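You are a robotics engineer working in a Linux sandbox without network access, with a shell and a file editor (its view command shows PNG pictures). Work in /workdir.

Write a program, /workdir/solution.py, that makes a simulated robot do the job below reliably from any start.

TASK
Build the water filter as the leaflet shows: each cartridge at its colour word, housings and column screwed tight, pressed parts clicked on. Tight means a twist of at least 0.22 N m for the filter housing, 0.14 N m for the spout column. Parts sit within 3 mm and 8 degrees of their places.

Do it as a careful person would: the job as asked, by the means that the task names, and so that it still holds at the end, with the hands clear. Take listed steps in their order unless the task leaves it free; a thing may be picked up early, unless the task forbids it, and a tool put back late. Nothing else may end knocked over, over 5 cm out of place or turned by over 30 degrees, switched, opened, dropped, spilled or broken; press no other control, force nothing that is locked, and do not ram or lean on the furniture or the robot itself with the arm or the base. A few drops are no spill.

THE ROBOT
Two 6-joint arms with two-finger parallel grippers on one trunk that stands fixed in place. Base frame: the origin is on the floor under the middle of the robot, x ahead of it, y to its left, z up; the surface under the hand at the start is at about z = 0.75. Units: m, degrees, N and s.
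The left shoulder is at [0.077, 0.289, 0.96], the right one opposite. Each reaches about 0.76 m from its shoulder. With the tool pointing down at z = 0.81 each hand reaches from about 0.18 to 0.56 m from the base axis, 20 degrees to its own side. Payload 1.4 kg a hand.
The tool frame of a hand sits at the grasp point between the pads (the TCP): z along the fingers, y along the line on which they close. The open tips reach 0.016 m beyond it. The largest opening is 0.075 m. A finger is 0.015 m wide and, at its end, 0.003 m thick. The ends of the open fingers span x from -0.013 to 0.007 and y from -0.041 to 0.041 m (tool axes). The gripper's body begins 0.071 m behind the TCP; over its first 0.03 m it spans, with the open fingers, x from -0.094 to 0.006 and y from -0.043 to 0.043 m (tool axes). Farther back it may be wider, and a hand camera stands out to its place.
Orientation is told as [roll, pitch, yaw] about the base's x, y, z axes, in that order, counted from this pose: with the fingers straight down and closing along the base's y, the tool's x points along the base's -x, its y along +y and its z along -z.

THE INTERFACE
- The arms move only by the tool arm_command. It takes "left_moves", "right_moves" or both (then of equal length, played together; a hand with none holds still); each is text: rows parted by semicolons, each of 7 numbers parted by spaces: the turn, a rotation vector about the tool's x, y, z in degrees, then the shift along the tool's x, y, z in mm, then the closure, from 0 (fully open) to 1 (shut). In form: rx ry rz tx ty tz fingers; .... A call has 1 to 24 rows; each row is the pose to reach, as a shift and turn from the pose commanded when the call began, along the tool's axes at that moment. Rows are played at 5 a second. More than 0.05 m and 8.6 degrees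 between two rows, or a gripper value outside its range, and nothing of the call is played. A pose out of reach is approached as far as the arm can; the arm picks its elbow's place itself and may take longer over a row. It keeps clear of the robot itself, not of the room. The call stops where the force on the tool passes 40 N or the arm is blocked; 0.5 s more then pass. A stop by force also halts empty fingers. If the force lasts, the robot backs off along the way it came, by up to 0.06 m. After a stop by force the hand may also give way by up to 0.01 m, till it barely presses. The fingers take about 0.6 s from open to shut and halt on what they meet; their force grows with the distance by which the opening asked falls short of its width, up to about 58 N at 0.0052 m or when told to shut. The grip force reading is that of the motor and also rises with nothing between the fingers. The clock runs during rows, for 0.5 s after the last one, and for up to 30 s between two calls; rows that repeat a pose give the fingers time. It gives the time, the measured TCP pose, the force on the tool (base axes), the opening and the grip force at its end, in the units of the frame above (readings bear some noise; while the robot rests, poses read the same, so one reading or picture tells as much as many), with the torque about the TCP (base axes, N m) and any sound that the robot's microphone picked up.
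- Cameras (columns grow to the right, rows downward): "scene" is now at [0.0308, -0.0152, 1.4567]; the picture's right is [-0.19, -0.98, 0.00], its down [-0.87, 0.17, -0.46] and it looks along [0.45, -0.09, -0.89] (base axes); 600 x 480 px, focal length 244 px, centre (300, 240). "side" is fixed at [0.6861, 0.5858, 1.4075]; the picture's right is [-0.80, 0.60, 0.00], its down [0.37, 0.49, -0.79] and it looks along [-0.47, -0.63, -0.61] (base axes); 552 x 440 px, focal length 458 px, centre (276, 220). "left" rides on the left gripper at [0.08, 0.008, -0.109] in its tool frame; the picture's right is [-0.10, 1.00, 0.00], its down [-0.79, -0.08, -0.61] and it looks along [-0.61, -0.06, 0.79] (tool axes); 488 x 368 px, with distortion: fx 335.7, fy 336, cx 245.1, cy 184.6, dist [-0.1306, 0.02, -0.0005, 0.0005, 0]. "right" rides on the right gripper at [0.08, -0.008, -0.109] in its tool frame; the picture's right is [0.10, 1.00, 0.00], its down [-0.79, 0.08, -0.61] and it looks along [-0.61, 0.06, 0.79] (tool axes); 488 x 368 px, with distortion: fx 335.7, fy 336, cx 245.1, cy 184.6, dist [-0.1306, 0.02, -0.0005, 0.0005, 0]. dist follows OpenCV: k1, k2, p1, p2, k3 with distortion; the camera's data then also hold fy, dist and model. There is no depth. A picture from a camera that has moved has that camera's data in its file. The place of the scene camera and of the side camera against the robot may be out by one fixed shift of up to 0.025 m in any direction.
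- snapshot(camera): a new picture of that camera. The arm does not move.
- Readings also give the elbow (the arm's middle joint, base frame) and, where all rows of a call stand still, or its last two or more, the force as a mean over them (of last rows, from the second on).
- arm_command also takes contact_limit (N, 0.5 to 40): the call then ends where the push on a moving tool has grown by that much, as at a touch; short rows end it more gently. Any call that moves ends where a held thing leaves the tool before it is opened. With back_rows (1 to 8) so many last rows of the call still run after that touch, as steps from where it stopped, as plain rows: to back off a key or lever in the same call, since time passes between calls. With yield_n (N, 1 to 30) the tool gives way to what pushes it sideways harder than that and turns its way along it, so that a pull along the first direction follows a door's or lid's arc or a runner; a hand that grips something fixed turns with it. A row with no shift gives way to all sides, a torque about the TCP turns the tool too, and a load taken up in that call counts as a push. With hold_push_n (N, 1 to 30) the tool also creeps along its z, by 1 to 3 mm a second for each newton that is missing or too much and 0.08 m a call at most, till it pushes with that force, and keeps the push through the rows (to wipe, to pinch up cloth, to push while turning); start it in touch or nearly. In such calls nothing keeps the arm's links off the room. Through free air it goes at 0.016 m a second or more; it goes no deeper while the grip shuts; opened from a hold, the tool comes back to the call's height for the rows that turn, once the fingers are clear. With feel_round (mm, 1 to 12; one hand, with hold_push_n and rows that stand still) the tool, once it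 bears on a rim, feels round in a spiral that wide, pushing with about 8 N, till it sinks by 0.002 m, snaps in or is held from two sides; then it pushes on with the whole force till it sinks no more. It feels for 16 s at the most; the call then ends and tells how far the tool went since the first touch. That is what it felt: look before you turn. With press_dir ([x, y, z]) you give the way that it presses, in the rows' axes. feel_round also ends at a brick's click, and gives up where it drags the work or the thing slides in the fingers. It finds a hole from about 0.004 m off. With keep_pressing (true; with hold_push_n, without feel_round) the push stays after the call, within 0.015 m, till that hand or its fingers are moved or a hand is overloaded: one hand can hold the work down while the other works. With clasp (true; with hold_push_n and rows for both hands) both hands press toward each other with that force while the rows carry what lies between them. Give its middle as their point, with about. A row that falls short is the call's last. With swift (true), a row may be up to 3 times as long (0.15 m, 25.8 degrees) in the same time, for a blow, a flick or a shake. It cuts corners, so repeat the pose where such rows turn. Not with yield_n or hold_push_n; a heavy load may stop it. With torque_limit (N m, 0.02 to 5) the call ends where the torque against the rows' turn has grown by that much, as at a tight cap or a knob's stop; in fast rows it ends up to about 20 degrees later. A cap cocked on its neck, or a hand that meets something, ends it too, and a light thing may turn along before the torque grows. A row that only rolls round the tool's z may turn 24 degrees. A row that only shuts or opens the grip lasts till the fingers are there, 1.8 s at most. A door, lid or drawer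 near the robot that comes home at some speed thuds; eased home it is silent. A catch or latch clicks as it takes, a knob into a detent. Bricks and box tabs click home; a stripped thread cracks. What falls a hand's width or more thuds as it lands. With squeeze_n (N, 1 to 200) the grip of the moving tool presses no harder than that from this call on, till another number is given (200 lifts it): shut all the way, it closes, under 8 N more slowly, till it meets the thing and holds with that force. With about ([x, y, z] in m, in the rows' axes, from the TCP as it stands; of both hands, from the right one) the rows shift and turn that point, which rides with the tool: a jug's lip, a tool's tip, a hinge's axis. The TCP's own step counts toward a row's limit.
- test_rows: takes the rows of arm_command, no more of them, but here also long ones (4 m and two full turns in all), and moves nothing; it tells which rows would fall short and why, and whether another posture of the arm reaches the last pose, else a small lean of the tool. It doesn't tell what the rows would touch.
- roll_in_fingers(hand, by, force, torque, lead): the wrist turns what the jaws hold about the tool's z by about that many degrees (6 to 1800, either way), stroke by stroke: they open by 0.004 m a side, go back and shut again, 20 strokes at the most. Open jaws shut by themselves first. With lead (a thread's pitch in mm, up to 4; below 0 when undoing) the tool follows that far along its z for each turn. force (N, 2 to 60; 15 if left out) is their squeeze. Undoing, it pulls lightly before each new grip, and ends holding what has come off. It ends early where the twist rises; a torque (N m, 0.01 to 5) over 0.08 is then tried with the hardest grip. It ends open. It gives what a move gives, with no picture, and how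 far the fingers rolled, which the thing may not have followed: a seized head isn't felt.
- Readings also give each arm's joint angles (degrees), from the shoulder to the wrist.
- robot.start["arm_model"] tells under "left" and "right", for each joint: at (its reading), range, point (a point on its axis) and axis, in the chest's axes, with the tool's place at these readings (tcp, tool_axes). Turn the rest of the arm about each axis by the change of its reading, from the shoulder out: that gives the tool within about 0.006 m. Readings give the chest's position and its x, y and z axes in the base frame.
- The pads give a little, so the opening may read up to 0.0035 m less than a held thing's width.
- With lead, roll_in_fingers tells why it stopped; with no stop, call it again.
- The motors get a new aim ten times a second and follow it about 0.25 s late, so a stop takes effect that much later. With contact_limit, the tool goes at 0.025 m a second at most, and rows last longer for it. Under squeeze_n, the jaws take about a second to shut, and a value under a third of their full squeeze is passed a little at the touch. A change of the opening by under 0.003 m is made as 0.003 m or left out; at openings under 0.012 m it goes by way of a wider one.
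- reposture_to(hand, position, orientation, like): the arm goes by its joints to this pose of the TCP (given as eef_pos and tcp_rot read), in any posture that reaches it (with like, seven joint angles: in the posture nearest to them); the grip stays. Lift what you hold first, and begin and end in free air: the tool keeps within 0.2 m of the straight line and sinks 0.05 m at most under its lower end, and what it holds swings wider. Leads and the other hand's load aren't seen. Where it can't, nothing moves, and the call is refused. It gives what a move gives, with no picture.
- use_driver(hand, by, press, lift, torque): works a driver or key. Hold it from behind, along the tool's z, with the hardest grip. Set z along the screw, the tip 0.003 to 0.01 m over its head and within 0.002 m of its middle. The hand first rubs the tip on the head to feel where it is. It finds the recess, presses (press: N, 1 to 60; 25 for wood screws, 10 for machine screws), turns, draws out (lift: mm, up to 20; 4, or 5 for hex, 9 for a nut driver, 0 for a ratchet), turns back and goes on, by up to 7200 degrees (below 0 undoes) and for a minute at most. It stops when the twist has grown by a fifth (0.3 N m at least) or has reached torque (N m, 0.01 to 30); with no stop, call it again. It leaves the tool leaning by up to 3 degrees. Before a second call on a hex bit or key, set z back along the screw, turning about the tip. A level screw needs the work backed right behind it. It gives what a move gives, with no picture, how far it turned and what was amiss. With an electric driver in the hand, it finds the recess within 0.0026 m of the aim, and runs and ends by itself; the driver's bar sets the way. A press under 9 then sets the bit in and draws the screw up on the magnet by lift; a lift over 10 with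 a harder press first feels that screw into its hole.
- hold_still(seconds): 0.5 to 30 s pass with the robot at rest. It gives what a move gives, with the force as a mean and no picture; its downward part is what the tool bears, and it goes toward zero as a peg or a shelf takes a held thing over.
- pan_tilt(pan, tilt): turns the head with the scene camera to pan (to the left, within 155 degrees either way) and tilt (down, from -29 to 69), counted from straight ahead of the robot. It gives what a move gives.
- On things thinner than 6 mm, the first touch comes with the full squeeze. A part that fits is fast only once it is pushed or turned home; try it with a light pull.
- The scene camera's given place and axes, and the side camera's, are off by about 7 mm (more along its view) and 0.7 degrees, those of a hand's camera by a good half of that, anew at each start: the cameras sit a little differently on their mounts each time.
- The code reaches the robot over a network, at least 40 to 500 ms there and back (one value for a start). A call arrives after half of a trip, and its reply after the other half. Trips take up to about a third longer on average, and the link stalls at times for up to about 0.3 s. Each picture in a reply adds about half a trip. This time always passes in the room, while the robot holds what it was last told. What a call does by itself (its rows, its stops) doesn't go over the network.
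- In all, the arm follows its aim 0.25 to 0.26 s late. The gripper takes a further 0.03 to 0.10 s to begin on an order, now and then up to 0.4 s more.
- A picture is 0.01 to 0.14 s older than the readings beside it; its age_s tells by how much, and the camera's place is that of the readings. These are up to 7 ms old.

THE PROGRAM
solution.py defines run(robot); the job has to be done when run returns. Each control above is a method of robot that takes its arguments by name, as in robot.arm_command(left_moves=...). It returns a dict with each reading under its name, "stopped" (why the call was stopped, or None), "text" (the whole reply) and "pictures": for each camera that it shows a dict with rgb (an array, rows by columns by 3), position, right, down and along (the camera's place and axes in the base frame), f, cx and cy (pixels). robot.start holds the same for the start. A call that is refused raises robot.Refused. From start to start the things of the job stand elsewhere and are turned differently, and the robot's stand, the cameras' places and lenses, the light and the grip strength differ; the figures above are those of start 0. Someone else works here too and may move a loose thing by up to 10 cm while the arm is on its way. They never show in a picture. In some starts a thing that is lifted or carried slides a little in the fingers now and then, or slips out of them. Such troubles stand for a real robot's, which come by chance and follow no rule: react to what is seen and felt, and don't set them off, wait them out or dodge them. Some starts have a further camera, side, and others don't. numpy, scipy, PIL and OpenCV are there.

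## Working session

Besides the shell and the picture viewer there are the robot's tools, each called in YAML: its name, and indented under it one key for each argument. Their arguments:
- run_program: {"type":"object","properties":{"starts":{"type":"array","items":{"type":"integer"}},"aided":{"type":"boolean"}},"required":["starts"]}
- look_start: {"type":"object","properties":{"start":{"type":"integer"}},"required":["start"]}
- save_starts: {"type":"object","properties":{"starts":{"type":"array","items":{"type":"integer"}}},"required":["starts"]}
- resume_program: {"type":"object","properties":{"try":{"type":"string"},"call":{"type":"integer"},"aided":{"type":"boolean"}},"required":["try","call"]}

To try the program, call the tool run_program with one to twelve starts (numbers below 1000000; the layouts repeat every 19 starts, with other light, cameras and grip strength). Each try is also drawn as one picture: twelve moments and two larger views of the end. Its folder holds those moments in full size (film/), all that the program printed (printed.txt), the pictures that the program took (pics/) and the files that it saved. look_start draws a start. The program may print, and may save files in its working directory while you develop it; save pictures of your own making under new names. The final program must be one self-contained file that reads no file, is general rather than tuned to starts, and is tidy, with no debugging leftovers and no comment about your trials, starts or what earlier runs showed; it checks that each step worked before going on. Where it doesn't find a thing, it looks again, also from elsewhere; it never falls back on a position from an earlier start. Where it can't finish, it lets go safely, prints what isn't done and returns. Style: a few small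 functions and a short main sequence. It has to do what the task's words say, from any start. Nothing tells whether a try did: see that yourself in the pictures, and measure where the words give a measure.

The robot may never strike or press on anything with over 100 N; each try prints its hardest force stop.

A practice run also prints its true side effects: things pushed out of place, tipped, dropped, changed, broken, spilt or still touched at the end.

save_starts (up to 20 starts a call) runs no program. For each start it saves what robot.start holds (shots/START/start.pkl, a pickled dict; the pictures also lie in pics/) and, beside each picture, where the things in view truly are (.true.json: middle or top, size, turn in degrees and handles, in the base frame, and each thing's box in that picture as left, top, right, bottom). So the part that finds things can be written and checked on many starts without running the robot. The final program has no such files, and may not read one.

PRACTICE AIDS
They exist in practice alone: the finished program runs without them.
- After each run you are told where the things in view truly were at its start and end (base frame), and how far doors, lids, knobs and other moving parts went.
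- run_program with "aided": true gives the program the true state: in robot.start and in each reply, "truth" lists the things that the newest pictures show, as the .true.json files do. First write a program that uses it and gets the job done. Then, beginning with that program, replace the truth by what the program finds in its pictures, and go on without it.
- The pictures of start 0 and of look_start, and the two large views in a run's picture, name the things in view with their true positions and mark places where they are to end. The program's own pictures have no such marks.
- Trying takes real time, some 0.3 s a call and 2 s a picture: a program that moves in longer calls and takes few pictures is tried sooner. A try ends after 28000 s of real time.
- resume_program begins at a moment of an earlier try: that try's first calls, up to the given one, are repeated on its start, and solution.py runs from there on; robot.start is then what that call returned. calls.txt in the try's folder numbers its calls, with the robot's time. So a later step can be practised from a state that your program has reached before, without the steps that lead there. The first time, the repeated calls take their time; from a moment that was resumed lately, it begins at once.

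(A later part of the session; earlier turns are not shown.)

```bash
cd /workdir && sed -n 1420,1790p solution.py
```

```text
@functools.cache
def lying_grips(kind, righting=False):
    """Grips on a lying part: all, or those from over its top end, with which it can be stood up."""
    shape, found = PARTS[kind].shape, []
    along, pose = .58 * shape.height, shape.postures((0, 0, 0))[1]
    width = 2 * next(radius for _, high, radius, _ in shape.drums if high > along)
    for pitch, turn in itertools.product((-36, -31, *PITCHES[:-1]), (0, 180)):
        height = max(shape.radius - 2 * MM, pad_height(pitch) * MM)
        T = inv(pose) @ tool((along - shape.height / 2, 0, height), pitch, turn) @ frame(p=(0, 0, -10 * MM))
        found.append(Grip(T, along - 9 * MM, width, pitch_cost(pitch) / 4))
    return [grip for grip in found if not righting or grip.frame[2, 2] < -.4]


class Site:
    """A pose at which a thing is gripped or let go, and what stands round it. The hand has to reach it from above,
    with the thing at least as high as rise, turned by each of the swings and pushing with this force. A round thing
    may have any heading. Seals lie on rails that run from front to back, and the fingers have to miss those."""

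    def __init__(self, bench, thing, T, rise=0, swings=(0,), force=0, keyed=False):
        self.thing, self.T, self.rise, self.swings, self.force, self.known = thing, T, rise, swings, force, {}
        self.keyed = keyed or thing.shape.keyed or T[2, 2] < .5
        self.on_rails = thing.kind == 'seal' and thing.shape.below_deck(T) and T[2, 2] > .96
        others = [other for other in bench.things if other is not thing and not other.under(T, thing.shape)]
        self.beside = [one for other in others for one in other.shape.blocks(other.pose())] + bench.backdrop
        self.below = [block(UP * TABLE, UP * TRAY, 2)]
        (self.beside if thing.shape.below_deck(T) else self.below).extend(bench.base_blocks())

    def cost(self, hand, grip, T):
        low = T @ grip.frame
        high = above(low, max(self.rise, clear_of(self.thing, grip)))
        q, width = [hand.joints(low), hand.joints(high)], min(grip.width + ROOM, OPEN)
        room = min(hand.room(one, width) for one in np.linspace(*q, 4)) / MM
        if room <= -5 or low[1, 3] * hand.outward < -.25:
            return np.inf
        balls, wrist, q = gripper_balls(round(width, 3)), wrist_balls(q[0]), np.degrees(q)
        gap = min(clearance(low, balls, self.beside), clearance(low, balls[54:], self.below), clearance(hand.root, wrist, self.beside)) / MM
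        limit = np.minimum(q - np.degrees(LOW), np.degrees(HIGH) - q).min()
        failed = sum(np.exp(-(norm(low - pose) / .3) ** 2 - (apart(low, pose) / .03) ** 2) for pose in self.thing.failed)
        sight = np.linspace([*carry(high, hand.mount[:3, 3]), 0], [*carry(T, UP * self.thing.shape.height / 2), 8 * MM], 6)
        hidden = 2.5 if behind_trunk(sight[0, :3], T[:3, 3] - [self.thing.shape.radius, 0, 0]) else min(-clearance(world(), sight, self.beside) / (8 * MM), 1.5)
        rails, rolled = self.on_rails * 4 * (abs(low[1, 1]) - .3), (self.thing.kind == 'seal') * 7 * abs(low[2, 1])
        weak = 9 * (self.force > 0 and hand.room(hand.pressing(low, inv(grip.frame), self.force), grip.width) <= 0)
        faults = ((15 - gap) / 4, 7 - gap, (10 - room) / 4, -room, (-41 - q[0, 2]) / 5, (-48 - q[1, 2]) / 2.5, (8 - limit) / 3,
                  abs(q[0, 4]) / 50, abs(q[0, 5]) / 80, hidden, weak, rails, rolled)
        return (np.maximum(faults, 0) ** 2).sum() + 8 * failed if gap > 0 else np.inf

    def turned(self, grip, yaw):
        """The thing's pose with which the tool has this heading."""
        angle = rad(yaw) - heading(self.T @ grip.frame)
        return self.T @ flat(0, 0, 0, angle) if self.thing.kind == 'seal' else swivelled(self.T, angle)

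    def best(self, hand, grip):
        """The least cost of this grip here, and the thing's pose for it."""
        if (hand, id(grip)) not in self.known:
            yaws = 15 * (round(hand.azimuth(self.T[:3, 3]) / 15) + np.arange(-6, 7))
            rolls = (0, -17, 17) if self.T[2, 2] < .5 and self.thing.shape.tall else (0,)
            poses = [self.T @ flat(0, 0, 0, rad(roll)) for roll in rolls] if self.keyed else [self.turned(grip, yaw) for yaw in yaws]
            costs = np.array([self.cost(hand, grip, T) for T in poses] + [np.inf] * len(self.swings))
            costs = np.max([np.roll(costs, k) for k in self.swings], 0)
            self.known[hand, id(grip)] = costs.min(), poses[costs.argmin()]
        return self.known[hand, id(grip)]


def clear_of(thing, grip):
    """How far the hand has to rise for its fingers to be well clear of the thing."""
    return thing.shape.height - grip.level + 20 * MM


def plan(bench, choices, *sites):
    """The hand and the grip that serve best at all these sites."""
    best = Plan(np.inf, None, None, None)
    for grip, hand in itertools.product(sorted(choices, key=lambda grip: grip.cost), bench.hands):
        cost, poses = grip.cost, []
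        for site in sites:
            if cost < best.cost:
                more, T = site.best(hand, grip)
                cost, poses = cost + more, poses + [T]
        if cost < best.cost:
            best = Plan(cost, hand, grip, poses)
    return best


def plan_transfer(bench, thing, target):
    """The best plan to take a thing to the target or, where no one grip will do, to a free spot on the way.
    Also tells which of these it is. A thing that lies is first stood up, or laid where it can be stood up."""
    def onward(spot):
        if spot.T[2, 2] < .5:
            return plan(bench, lying_grips(thing.kind, righting=True), spot).cost + 25
        return plan(bench, grips(thing.kind), spot, target).cost

    source, choices = Site(bench, thing, thing.pose()), (lying_grips if thing.lies() else grips)(thing.kind)
    best = plan(bench, [] if thing.lies() else choices, source, target)
    total, direct = best.cost, True
    for T in free_spots(bench, thing):
        if total > 14 and (thing.lies() or apart(T, thing.pose()) > 30 * MM):
            spot = Site(bench, thing, T)
            first = plan(bench, choices, source, spot)
            cost = first.cost + 6 + (onward(spot) if first.cost + 6 < total else 0)
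            if cost < total:
                best, total, direct = first, cost, False
    return total, best, direct


def free_spots(bench, thing):
    """Poses at which a thing can be put down: where others stood before, and on the base's deck. One that lies may be
    laid again, and need not be brought quite upright, as it then drops onto its foot. The spout stands only on its peg."""
    if thing.kind == 'spout':
        return [thing.home]
    shape, points = thing.shape, bench.vacant + [carry(bench.rig.base(), (x * MM, -38 * MM, DECK)) for x in (-90, 0, 75)]
    blocks = [one for other in bench.things if other is not thing for one in other.shape.blocks(other.pose())] + bench.base_blocks()[3:]
    poses = [flat(*point, rad(degrees)) for point in points if clearance(frame(p=point), np.array([[0, 0, 0, shape.radius]]), blocks) > 3 * MM
             for degrees in range(0, 360, 45 if shape.keyed else 360)]
    if not thing.lies():
        return poses
    rod = np.linspace([0, 0, 0, shape.radius], [0, 0, shape.height, shape.radius], 6)
    return ([T @ frame(turn(1, rad(side * (4 if shape.tall else 14)))) for T in poses for side in (-1, 1)]
            + [T for point in bench.vacant for T in shape.postures(point)[1::5 if shape.tall else 1]
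               if clearance(T, rod, blocks + bench.base_blocks()) > 5 * MM])


def plan_strokes(bench, thing):
    """The hand, the grip, the thing's pose at the start and the angle of the longest stroke that turns it."""
    site, best = Site(bench, thing, thing.pose()), (-np.inf,)
    for hand, grip in itertools.product(bench.hands, grips(thing.kind)):
        poses = [site.turned(grip, hand.azimuth(site.T[:3, 3]) + yaw) for yaw in range(90, -91, -10)]
        costs = [site.cost(hand, grip, T) for T in poses]
        for first, last in itertools.combinations(range(len(poses)), 2):
            worth = 6 * np.log(min(last - first, 14)) - max(costs[first:last + 1]) / 2 - grip.cost / 4 + grip.level / (10 * MM)
            if worth > best[0] and last - first <= 14:
                best = worth, hand, grip, poses[first], 10 * (last - first)
    if len(best) == 1:
        raise Mishap(f'there is no room to turn the {thing.kind}')
    return best[1:]


# ---------------------------------------------------------------- picking and putting

def sightings(bench, hand, thing):
    """Views of a thing: from where the hand is, and then from other sides."""
    middle = thing.middle()
    for T in itertools.chain([None], itertools.islice(bench.vantages(hand, middle), 3)):
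        if T is not None:
            bench.move(hand, T)
        view = hand.look()
        if bench.on_base(middle):
            bench.see_base(view)
        yield view


def locate(bench, view, thing, shifts=()):
    """Notes where the view shows a loose thing. True if it does. In a search, a poor fit is tried in other postures too."""
    def settled(T, z):
        return T if ring or T[2, 2] < .5 else flat(*T[:2, 3], z, heading(T)) @ frame(turn(1, rad(thing.part.lean)))

    def measured(T):
        thing.put(T)
        doubt = (spread((7, 7, 1), (5, 5, 2.5)) if ring else spread((6, 3, .1), (2.5, 5, 5), shape.height / 2) if thing.lies()
                 else spread((.3, .3, 1), (5, 5, 1.8)))
        return bench.measure(view, thing, doubt, shifts)

    old, shape, ring = thing.pose(), thing.shape, thing.kind == 'seal'
    floor = np.r_[thing.middle()[:2], TABLE + DECK if bench.on_base(thing.middle()) else TRAY]
    others = [T for T in shape.postures(floor) if not shape.tall or thing.lies() and not differ(old, T, 25, 10)]
    T, quality = measured(settled(old, floor[2] if len(shifts) else old[2, 3]))
    if shape.slender and len(shifts) and quality < .5:
        T, quality = max([(T, quality), *map(measured, others)], key=lambda found: found[1] + .12 * (found[0] is T))
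    seen = quality >= (.33 if thing.kind in ('column', 'strainer', 'elbow', 'seal') else SEEN)
    thing.put(settled(T, T[2, 3]) if seen else old)
    return seen


def holds(hand, grip):
    return -3 * MM < hand.width - grip.width < 2.2 * MM


def pick_up(bench, hand, thing, grip):
    """Grips a thing from above, and lifts it."""
    if apart(hand.pose(), thing.pose() @ grip.frame) > 12 * MM or differ(hand.pose(), thing.pose() @ grip.frame, 200, 15):
        bench.move(hand, above(thing.pose() @ grip.frame, clear_of(thing, grip)))
    hand.go(above(thing.pose() @ grip.frame, 10 * MM), step=15 * MM)
    hand.go(thing.pose() @ grip.frame, step=5 * MM, free=False)
    if thing.kind != 'seal':
        view = hand.look()
        thing.portrait = portrait(view, thing.shape, thing.pose()) if locate(bench, view, thing) and thing.shape.tall else None
        if differ(hand.pose(), thing.pose() @ grip.frame, 3.5, 5):
            hand.go(thing.pose() @ grip.frame, step=5 * MM, free=False)
    if not differ(hand.pose(), thing.pose() @ grip.frame, 9, 8):
        hand.jaws(0, 6 if thing.kind == 'seal' else 2, squeeze_n=thing.part.squeeze)
    if not holds(hand, grip):
        if hand.width < grip.width / 2:
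            bench.lose(thing)
        withdraw(hand, thing, grip)
        raise Mishap(f'the fingers missed the {thing.kind}')
    if thing.kind not in ('seal', 'spout') and not thing.lies() and not bench.on_base(thing.middle()):
        bench.vacant.append(thing.pose()[:3, 3])
    hand.load, hand.grip, thing.home = thing, grip, thing.pose()
    thing.put(thing.pose(), hand.pose)
    thing.local[1, 3] -= carry(thing.local, (0, WALL * MM * (thing.kind == 'seal'), grip.level))[1]
    gripped = hand.pose()
    lifted = above(gripped, min(clear_of(thing, grip), 35 * MM))
    hand.go(lifted, step=10 * MM)
    if thing.kind == 'seal' and lifted[2, 3] - hand.pose()[2, 3] > 7.5 * MM:
        hand.go(gripped, step=3 * MM, free=False)
        let_go(hand, thing.pose(), world)
        raise Mishap('the tray came up with the seal')
    if thing.shape.tall:
        glance(bench, hand)
    if hand.grip.level > grip.level + 8 * MM:
        hand.go(hand.nearest(raised(hand.pose(), hand.grip.level - grip.level)), step=10 * MM)


def withdraw(hand, thing, grip):
    """Eases off, opens and rises clear of the thing."""
    hand.play(hand.q)
    hand.jaws(grip.width + ROOM)
    hand.go(hand.nearest(above(hand.pose(), clear_of(thing, grip))), step=12 * MM)


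def let_go(hand, T, carrier):
    thing, hand.load = hand.load, None
    thing.put(T, carrier)
    withdraw(hand, thing, hand.grip)


def in_fingers(bench, view, thing, grip):
    """The pose of a held thing that has either kept its place in the fingers or slid, and how well that suits the view."""
    def shifts(depth):
        ahead = unit(np.cross(view.tool[:3, 1], UP))
        return np.array([ahead * x + UP * z for x in np.arange(-7.5, 8, 1.5) for z in np.arange(1.5, -depth, -1.5)]) * MM

    if thing.kind == 'seal':
        kept, slid = bench.measure(view, thing, spread(4, 3)), bench.measure(view, thing, spread(12, 7), grid(15, 2 * MM))
        return slid if slid[1] > 1.35 * kept[1] or kept[1] < SEEN else kept
    lean, depth = (2.5, min((thing.shape.height - grip.level) / MM, 54)) if thing.shape.tall else (1, 5)
    kept = bench.measure(view, thing, spread((.7, 1 if thing.shape.keyed else lean, 1), (2.5, 1.5, 2), grip.level), shifts(2))
    slid = bench.measure(view, thing, spread((1, 7, 1), (3, 1.5, depth / 2), grip.level), shifts(depth))
    if thing.kind == 'spout':
        return slid if slid[1] > kept[1] + .02 else kept
    gain = np.subtract(*(agreement(view, thing.shape, T, level=True)[0] for T, _ in (slid, kept)))
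    lower = slid[0][2, 3] < kept[0][2, 3] + 2 * MM
    return slid if lower and gain > .15 and slid[1] > kept[1] or kept[1] < SEEN and gain > 0 else kept


def note_hold(hand, T):
    """Notes that the held thing is at the pose T."""
    level = hand.grip.level + hand.height_over(T)
    hand.load.put(T)
    hand.grip = hand.grip._replace(frame=inv(hand.load.local), level=level)


def note_slide(hand, view):
    """Notes where the held thing's portrait from before the grip clearly shows that it has slid. True if it has."""
    shifts = np.array([view.tool[:3, 1] * y + UP * z for z in np.arange(-30, 12, .5) for y in (-1, 0, 1)]) * MM
    scores = resemblance(view, *hand.load.portrait, hand.load.pose(), shifts)
    slid = scores.max() > max(.45, scores[abs(shifts[:, 2]) < 2 * MM].max() + .33)
    note_hold(hand, raised(hand.load.pose(), shifts[scores.argmax(), 2] * slid))
    return slid


def inspect(bench, hand):
    """Looks how the held thing lies in the fingers. Gives the view."""
    thing, view = hand.load, hand.look()
    if thing.portrait:
        note_slide(hand, view)
    T, quality = in_fingers(bench, view, thing, hand.grip)
    if quality < SEEN or not holds(hand, hand.grip):
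        raise Mishap(f'the {thing.kind} does not lie well in the fingers')
    note_hold(hand, T)
    return view


def glance(bench, hand):
    """Notes how the held thing lies in the fingers, if that can be seen."""
    if not hand.load.lies():
        with contextlib.suppress(Mishap):
            inspect(bench, hand)


def put_down(bench, hand, T):
    """Puts the held thing down at the pose T."""
    bench.move(hand, hand.holding(raised(T, 20 * MM)))
    glance(bench, hand)
    hand.go(hand.holding(raised(T, 10 * MM)), hand.holding(raised(T, -5 * MM)), step=4 * MM, free=False)
    let_go(hand, frame(T[:3, :3] if hand.load.lies() else turn(2, heading(T)), (*hand.load.pose()[:2, 3], T[2, 3])), world)


def still_there(bench, hand, thing, grip):
    """Takes the hand over a thing, and looks whether that is where it was last seen."""
    T, hand.opening = thing.pose(), min(grip.width + ROOM, OPEN)
    bench.move(hand, above(T @ grip.frame, clear_of(thing, grip)))
    with bench.wary_of(thing):
        seen = any(locate(bench, view, thing, grid(15, 2 * MM)) for view in sightings(bench, hand, thing))
    if not seen:
        bench.lose(thing)
    return seen and not differ(T, thing.pose(), 9, 12)


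def fetch(bench, kind, seat):
    """Gets a part of this kind into a hand that can take it to the seat, if need be by way of a spot between."""
    for _ in range(10):
        things = bench.loose(kind)
        target = seat_site(bench, things[0], seat)
        thing = min(things, key=lambda thing: min(plan(bench, grips(kind), Site(bench, thing, thing.pose()), target).cost, 20)
                    + 30 * apart(thing.pose(), target.T) + 40 * thing.lies())
        total, (_, hand, grip, poses), direct = plan_transfer(bench, thing, target)
        if total == np.inf:
            bench.lose(thing)
            raise Mishap(f'no hand can get at the {kind}')
        thing.put(poses[0])
        try:
            if still_there(bench, hand, thing, grip) and Site(bench, thing, thing.pose()).cost(hand, grip, thing.pose()) < total + 6:
                pick_up(bench, hand, thing, grip)
        except Mishap:
            thing.failed.append(poses[0] @ grip.frame)
            raise
        if hand.load and direct:
            return hand
        if hand.load:
            put_down(bench, hand, poses[1])
    raise Mishap(f'the {kind} could not be fetched')


def recover(bench, keep):
    """After a mishap: gets the hands clear, and puts down what they still hold unless it is to be kept."""
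    for hand in bench.hands:
        thing = hand.load
        if thing:
            thing.failed.append(hand.pose())
        hand.play(hand.q)
        if thing and not holds(hand, hand.grip):
            bench.lose(thing)
        if not hand.load:
            hand.jaws(max(hand.width + ROOM * (hand.opening < hand.width), hand.opening))
        for _ in range(8):
            if hand.gap(hand.pose(), bench.obstacles(hand)) < 5 * MM:
                hand.go(hand.nearest(raised(hand.pose(), 25 * MM)), step=12 * MM)
        if hand.load and not keep:
            spots = [Site(bench, thing, T).best(hand, hand.grip) for T in free_spots(bench, thing)]
            cost, T = min(spots, key=lambda spot: spot[0], default=(np.inf, None))
            if cost < np.inf:
                put_down(bench, hand, T)


# ---------------------------------------------------------------- mounting

# Where to feel for a hole, along and across the hand's heading.
SEARCH = np.array([(1.7 * (i + j % 2 / 2), 1.5 * j, 0) for i in range(-5, 6) for j in range(-3, 4)]) * MM
ROCKING = (0, 0), (0, 4), (0, -4), (4, 0), (-4, 0), (0, 0)
PRESSED = {'elbow': 21, 'knob': 26, 'spout': 18}
# The thread's lead, and the twist to tighten it to, as read with the joints' friction in it.
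THREADS = {'housing': (3 * MM, .5), 'column': (2 * MM, .45)}
SLEEVES = 'cap', *PRESSED, *THREADS
TURNS, FIRST_TURN = 3 * 360, 45
COLLAR = Shape([(0, 14, 23, CLEAR)])
ASKEW = frame(turn(0, rad(-16.5)), (0, MM, 7.5 * MM)), frame(turn(0, rad(-22)), (0, 3 * MM, 8.5 * MM))
PINCHES = [wall_grip(24, .5, pitch, turn + off, (off / 15) ** 2)._replace(width=8 * MM)
           for pitch in PITCHES for turn in (0, 180) for off in (0, 15, -15, 30, -30, 45, -45)]


def seat_site(bench, thing, seat):
    T = bench.rig.base() @ seat
    tops = [other.top() - T[2, 3] for other in bench.things if other is not thing and other.under(T, thing.shape)]
    rise = max(tops + [thing.part.entry * MM]) + 12 * MM
    return Site(bench, thing, T, rise, range(4 if thing.kind in THREADS else 1), PRESSED.get(thing.kind, 0))


def approach(bench, hand, seat):
    """Brings the held thing over its seat. Gives the pose that it is to have, as the camera sees it from there."""
    thing, sure = hand.load, False
    for _ in range(4):
        site = seat_site(bench, thing, seat)
```

```bash
cd /workdir && sed -n 1790,2070p solution.py; cat final.py; cat ed.py
```

```text
        site = seat_site(bench, thing, seat)
        cost, T = site.best(hand, hand.grip)
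        if cost == np.inf:
            break
        goal, local = hand.holding(raised(T, site.rise)), inv(bench.rig.base()) @ T
        bench.move(hand, goal)
        view = inspect(bench, hand)
        sure |= bench.see_base(view)
        T = bench.rig.base() @ local
        for support in bench.things:
            if support.mounted and support.shape.height > 50 * MM and apart(support.pose(), T) < 15 * MM:
                seen, quality = bench.measure(view, support, spread(.4, (1.5, 1.5, 1)), grid(7, 2 * MM))
                if quality >= SEEN:
                    T, sure = frame(p=(seen - support.pose())[:3] @ [0, 0, support.shape.height, 1]) @ T, True
        if not sure:
            bench.find_base(hand)
            sure = True
        elif not differ(goal, hand.holding(raised(T, site.rise)), 7, 5):
            return T
    raise Mishap(f'the {thing.kind} could not be brought to its place')


def feel_in(hand, T):
    """Gives, one after the other, poses near T over which the held thing seems to go in. As the camera errs most along
    its line of sight, the height at which the rim is felt tells on which side the hole is, and how high the seat."""
    part, axes = hand.load.part, turn(2, heading(hand.pose() @ frame(DOWN)))
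    depth, needed = {'housing': (4, -7), 'column': (7, 3.3)}.get(hand.load.kind, (8, 3.3))
    offsets, rims, rise = list(SEARCH), [], 0
    for _ in range(14):
        likeliest = np.clip(.85 * (np.median(rims) - .8 * MM), -4 * MM, 4 * MM) if rims and needed > 0 else 0
        offset = offsets.pop(norm(np.subtract(offsets, [likeliest, 0, 0]) * [1, 1.4, 1], axis=1).argmin())
        seat = frame(p=axes @ offset + UP * rise) @ T
        felt = hand.peck(raised(seat, part.entry * MM), depth * MM)
        if felt > needed * MM:
            yield seat
        rims.append(felt - rise)
        rise = np.clip(-rims[0] - MM, 0, 5 * MM) * (needed > 0)
        hand.go(hand.holding(raised(seat, (part.entry + 7) * MM)), step=5 * MM, free=False)
        if hand.load.portrait and note_slide(hand, hand.look()):
            raise Mishap(f'the {hand.load.kind} slid in the fingers')
    raise Mishap(f'the {hand.load.kind} did not go in')


def set_in(hand, T):
    """Lowers the held thing onto its seat near the pose T, till it rests there. Gives that seat."""
    hand.heard, entry = '', hand.load.part.entry * MM
    needed = min(entry / 2 + MM, 1 if hand.load.kind in SLEEVES else hand.grip.level - 2.5 * MM)
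    for seat in feel_in(hand, T):
        hand.go(hand.holding(seat), step=4 * MM, free=False)
        height = hand.push(seat, 2.3)
        if entry - height > needed or 'snap' in hand.heard:
            return seat


def press_on(hand, seat):
    """Pushes the held thing ever harder till it clicks. True if it does."""
    most = PRESSED[hand.load.kind]
    pushes = [(force, 0, 0) for force in np.linspace(3, most, 5)[1:]] + [(most + 4, *lean) for lean in ROCKING]
    for force, *lean in pushes:
        if 'snap' not in hand.heard:
            hand.push(seat @ twist([*rad(lean), 0, 0, 0, 0]), force)
    hand.push(seat, 0)
    return 'snap' in hand.heard


def click_on(hand, T):
    """Sets the held thing in and clicks it on. Where it stays silent, it may have stood on a rim that is lower than it looked."""
    for _ in range(2):
        if press_on(hand, set_in(hand, T)):
            return
        T = raised(T, hand.height_over(T) - hand.load.part.entry * MM)
    raise Mishap(f'the {hand.load.kind} did not click')


def swing(hand, T, G, first, last, step=7, **options):
    """Turns the tool, whose pose in the frame T is G, clockwise round T's upright from one angle to another.
    Gives the angle reached, and whether a twist stopped it."""
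    angles = np.linspace(first, last, int(abs(last - first) / step) + 2)[1:]
    poses = [T @ flat(0, 0, 0, -rad(angle)) @ G for angle in angles]
    stopped = hand.follow(poses, free=last < first, swift=step > 8, **options)
    return -np.degrees(heading(inv(T) @ hand.pose() @ inv(G))), stopped


def start_thread(hand, T):
    """Turns the held thing onto its thread till two pulls show that it has caught."""
    for seat in feel_in(hand, T):
        height = hand.push(seat, 2)
        swing(hand, raised(seat, height - 2 * MM), hand.grip.frame, 0, FIRST_TURN)
        turned = seat @ flat(0, 0, 0, -rad(FIRST_TURN))
        lifts = np.diff([height, hand.push(turned, -3), hand.push(turned, -3)])
        if lifts[0] < 6 * MM and lifts[1] < 2.5 * MM:
            hand.push(turned, 0)
            hand.load.turned = FIRST_TURN
            return
        swing(hand, raised(seat, height + lifts.sum()), hand.grip.frame, FIRST_TURN, 0)


def tighten(hand, T, G, first, last, torque):
    """Turns on in ever smaller steps till the twist at rest is this high. Gives the angle reached, and whether it is."""
    aim = first
    while True:
        aim += 2 if hand.torque < torque - .15 else 1
        angle, _ = swing(hand, T, G, aim - 1, aim, rest=2)
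        if hand.torque >= torque or aim >= last:
            return angle, hand.torque >= torque


def screw_home(bench, thing, seat):
    """Turns a thing down its thread stroke by stroke, and tightens it slowly."""
    (lead, torque), base = THREADS[thing.kind], bench.rig.base
    hand, grip, start, span = plan_strokes(bench, thing)
    hand.opening = min(grip.width + ROOM, OPEN)
    ready = raised(start @ grip.frame, clear_of(thing, grip))
    bench.move(hand, ready)
    found = (bench.measure(view, thing, spread(.3, (1.5, 1.5, 3)), grid(11, 2 * MM)) for view in sightings(bench, hand, thing))
    axis = next((T for T, quality in found if quality >= SEEN), None)
    low = flat(*(thing.pose() if axis is None else axis)[:2, 3], (base() @ seat)[2, 3], heading(start))
    angle, snug = 0, False
    if differ(hand.pose(), ready, 15, 8):
        bench.move(hand, ready)
    hand.go(raised(low, lead * max(TURNS - thing.turned, 0) / 360) @ grip.frame, step=10 * MM)
    for _ in range(2 * TURNS // span):
        T = raised(low, lead * max(TURNS - thing.turned, 0) / 360)
        first = min(angle, max(span / 2 - 15, 0)) if snug else 0
        swing(hand, T, grip.frame, angle, first, 15)
        hand.jaws(0, squeeze_n=58 if snug else 20)
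        if not holds(hand, grip):
            if axis is None or hand.width < grip.width / 2:
                bench.lose(thing)
            raise Mishap(f'the fingers missed the {thing.kind}')
        if snug:
            angle, stopped = tighten(hand, T, grip.frame, first, min(first + 32, span), torque)
        elif thing.turned + span < TURNS - 40:
            angle, stopped = swing(hand, T, grip.frame, first, span, 13)
        else:
            angle, stopped = swing(hand, T, grip.frame, first, span, torque_limit=.15)
        thing.turned += angle - first
        if snug and stopped:
            withdraw(hand, thing, grip)
            return check_seated(bench, hand, thing, seat)
        snug = stopped
        hand.opening = grip.width + ROOM
    raise Mishap(f'the {thing.kind} did not come tight')


def low_side(view, seat):
    """How surely a seal is round the collar at the seat, and the heading of its low side if it hangs askew there."""
    ring, eye, found = circle(UP * 2.3 * MM, WALL * MM, 0, 48)[0], carry(inv(seat), view.pose[:3, 3]), []
    for angle, askew in (None, None), *itertools.product(rad(range(0, 360, 15)), ASKEW):
        points = ring if angle is None else carry(flat(0, 0, 0, angle) @ askew, ring)
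        pixels, seen = view.sight(points, seat)
        seen &= COLLAR.visible(points, eye)
        found.append((sample(likeness(view, BLACK), pixels)[seen].sum() / 255 / (seen.sum() + 1) - .12 * (angle is None), angle))
    return max(found, key=lambda one: one[0])


def lay_seal(hand, T):
    """Lowers the held seal over its collar till the fingertips are at the rim."""
    tips = carry(hand.holding(T), np.array([(6.5, 0, 16), (-6, 0, 16)]) * MM)[:, 2].min()
    low = hand.holding(raised(T, T[2, 3] - MM - tips))
    hand.go(raised(low, 12 * MM), low, step=3 * MM, free=False)


def settle_seal(bench, hand, thing, seat):
    """Where a seal hangs askew on its collar, pinches its low side to the collar and lifts that till it falls."""
    thing.put(raised(bench.rig.base() @ seat, -thing.part.seat * MM), bench.rig.base)
    for _ in range(4):
        found = (low_side(view, thing.pose()) for view in sightings(bench, hand, thing))
        sure, angle = next((one for one in found if one[0] > .5), (0, None))
        if not sure:
            bench.lose(thing)
        if angle is None:
            break
        site = Site(bench, thing, thing.pose() @ flat(0, 0, 0, angle), 35 * MM, keyed=True)
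        _, hand, grip, poses = plan(bench, PINCHES, site)
        if not hand:
            raise Mishap('no hand can get at the seal that hangs askew')
        hand.opening = grip.width + ROOM
        bench.move(hand, raised(poses[0] @ grip.frame, 35 * MM))
        hand.go(poses[0] @ grip.frame, step=4 * MM, free=False)
        hand.jaws(0, 6, squeeze_n=3)
        hand.go(raised(hand.pose(), 26 * MM), step=3 * MM, free=False, until='left the tool')
        hand.jaws(grip.width + ROOM)
        hand.go(raised(poses[0] @ grip.frame, 40 * MM), step=10 * MM)
    if angle is not None or not sure:
        raise Mishap('the seal did not lie down round its collar')
    thing.mounted = True


def check_seated(bench, hand, thing, seat):
    """Looks, if need be from several sides, whether a thing sits on its seat. Gives how far it is turned, in degrees."""
    thing.put(bench.rig.base() @ seat, bench.rig.base)
    hidden = -1 if thing.kind in SLEEVES else thing.part.entry * MM
    for view in sightings(bench, hand, thing):
        T, quality = bench.measure(view, thing, spread(1, (1.5, 1.5, 2)), grid(5, 2 * MM), hidden)
        angle = heading(inv(thing.pose()) @ T)
        if quality >= SEEN and not differ(T, swivelled(thing.pose(), angle), 4.5, 7):
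            thing.mounted = True
            return np.degrees(angle)
    bench.lose(thing)
    raise Mishap(f'the {thing.kind} was not seen on its seat')


def turn_back(bench, hand, thing, angle):
    """Turns a thing that the hand has just mounted clockwise by this angle."""
    T, grip = thing.pose(), hand.grip
    start = swivelled(T, rad(angle / 2)) @ grip.frame
    bench.move(hand, raised(start, clear_of(thing, grip)))
    hand.go(start, step=5 * MM, free=False)
    hand.jaws(0, squeeze_n=30)
    swing(hand, T, grip.frame, -angle / 2, angle / 2, 2, torque_limit=.3)
    withdraw(hand, thing, grip)


def mount(bench, kind, seat):
    """Puts a part of this kind on its seat, or goes on with one that is on the way there."""
    hand = next((hand for hand in bench.hands if hand.load), None)
    for thing in [] if hand else bench.loose(kind):
        if kind in THREADS and thing.carrier == bench.rig.base:
            return screw_home(bench, thing, seat)
        if kind == 'seal' and apart(thing.pose(), bench.rig.base() @ seat) < 15 * MM:
            return settle_seal(bench, bench.nearer(thing.middle()), thing, seat)
    hand = hand or fetch(bench, kind, seat)
    thing, T = hand.load, approach(bench, hand, seat)
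    if kind == 'seal':
        lay_seal(hand, T)
        let_go(hand, bench.rig.base() @ seat, bench.rig.base)
        return settle_seal(bench, hand, thing, seat)
    if kind in THREADS:
        start_thread(hand, T)
        let_go(hand, raised(bench.rig.base() @ seat, 3 * THREADS[kind][0]), bench.rig.base)
        return screw_home(bench, thing, seat)
    (click_on if kind in PRESSED else set_in)(hand, T)
    let_go(hand, bench.rig.base() @ seat, bench.rig.base)
    for _ in range(3):
        angle = check_seated(bench, hand, thing, seat)
        if not thing.shape.keyed or abs(angle) < 5:
            break
        turn_back(bench, hand, thing, angle)


# ---------------------------------------------------------------- the job

def leaflet(rig):
    """The parts and their places on the base, in the leaflet's order."""
    colours = 'white cartridge', 'black cartridge', 'orange cartridge'
    sockets = sorted(range(3), key=lambda k: carry(rig.base(), SOCKETS[k])[1])
    return ([('seal', SOCKETS[k]) for k in sockets] + [(colours[k], SOCKETS[k]) for k in sockets]
            + [(kind, SOCKETS[k]) for kind in ('cap', 'housing') for k in sockets]
            + [('strainer', INLET), ('limiter', OUTLET), ('elbow', INLET), ('column', OUTLET), ('knob', PIN), ('spout', OUTLET)])


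def persist(bench, action, *arguments):
    """Does a step, and tries again after a mishap or after a picture that showed too little for a fit."""
    for attempt in range(6):
        try:
            if attempt:
                recover(bench, keep=attempt % 2 or arguments[:1] == ('spout',))
            return action(bench, *arguments)
        except (Mishap, ValueError, IndexError, cv2.error) as mishap:
            trouble = mishap
    raise Unfinished(trouble)


def run(robot):
    bench, steps = Bench(robot), None
    try:
        persist(bench, Bench.take_stock)
        steps = leaflet(bench.rig)
        while steps:
            kind, place = steps[0]
            persist(bench, mount, kind, flat(*place + UP * PARTS[kind].seat * MM, -np.pi / 2))
            steps.pop(0)
    except Unfinished as trouble:
        print(f'Stopped: {trouble}. Not mounted:', ', '.join(kind for kind, _ in steps) if steps else 'all parts')
        with contextlib.suppress(Mishap):
            recover(bench, keep=False)
    for hand in bench.hands:
        with contextlib.suppress(Mishap):
            hand.go(*bench.route(hand, hand.parking))
import glob,re,ast,builtins
text=''.join(open(f).read() for f in sorted(glob.glob('src/[a-z]_*.py')))
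out=[l for l in text.split('\n') if not re.match(r'\s*(say\(|fitted\(|mark\(|pre=|if .*: say\()',l)]
text='\n'.join(out)
text=re.sub(r'\n+(# -{20,})',r'\n\n\n\1',text).rstrip('\n')+'\n'
open('solution.py','w').write(text)
tree=ast.parse(text)
loaded={n.id for n in ast.walk(tree) if isinstance(n,ast.Name) and isinstance(n.ctx,ast.Load)}|{n.attr for n in ast.walk(tree) if isinstance(n,ast.Attribute) and isinstance(n.ctx,ast.Load)}
stored={n.id for n in ast.walk(tree) if isinstance(n,ast.Name) and not isinstance(n.ctx,ast.Load)}|{a.arg for a in ast.walk(tree) if isinstance(a,ast.arg)}|{n.name for n in ast.walk(tree) if isinstance(n,(ast.FunctionDef,ast.ClassDef,ast.ExceptHandler))}|{(a.asname or a.name) for a in ast.walk(tree) if isinstance(a,ast.alias)}
print('undefined',{n.id for n in ast.walk(tree) if isinstance(n,ast.Name)}-stored-set(dir(builtins)))
print('unused global',(stored|{n.attr for n in ast.walk(tree) if isinstance(n,ast.Attribute)})-loaded-{None,'_','run','__init__'})
for f in ast.walk(tree):
    if isinstance(f,ast.FunctionDef):
        ld={n.id for n in ast.walk(f) if isinstance(n,ast.Name) and isinstance(n.ctx,ast.Load)}
        st={n.id for n in ast.walk(f) if isinstance(n,ast.Name) and not isinstance(n.ctx,ast.Load)}|{a.arg for a in ast.walk(f) if isinstance(a,ast.arg)}
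        if st-ld-{'_','self'}: print('unused in',f.name,st-ld-{'_','self'})
L=text.split('\n');print(len(L),'lines; over 130:',sum(len(l)>130 for l in L),'max',max(map(len,L)))
def sub(p,*pairs):
    import glob
    p=glob.glob('/workdir/src/'+p+'*.py')[0];s=open(p).read()
    for old,new in zip(pairs[::2],pairs[1::2]):
        assert s.count(old)==1,(p,old,s.count(old));s=s.replace(old,new)
    open(p,'w').write(s)
```

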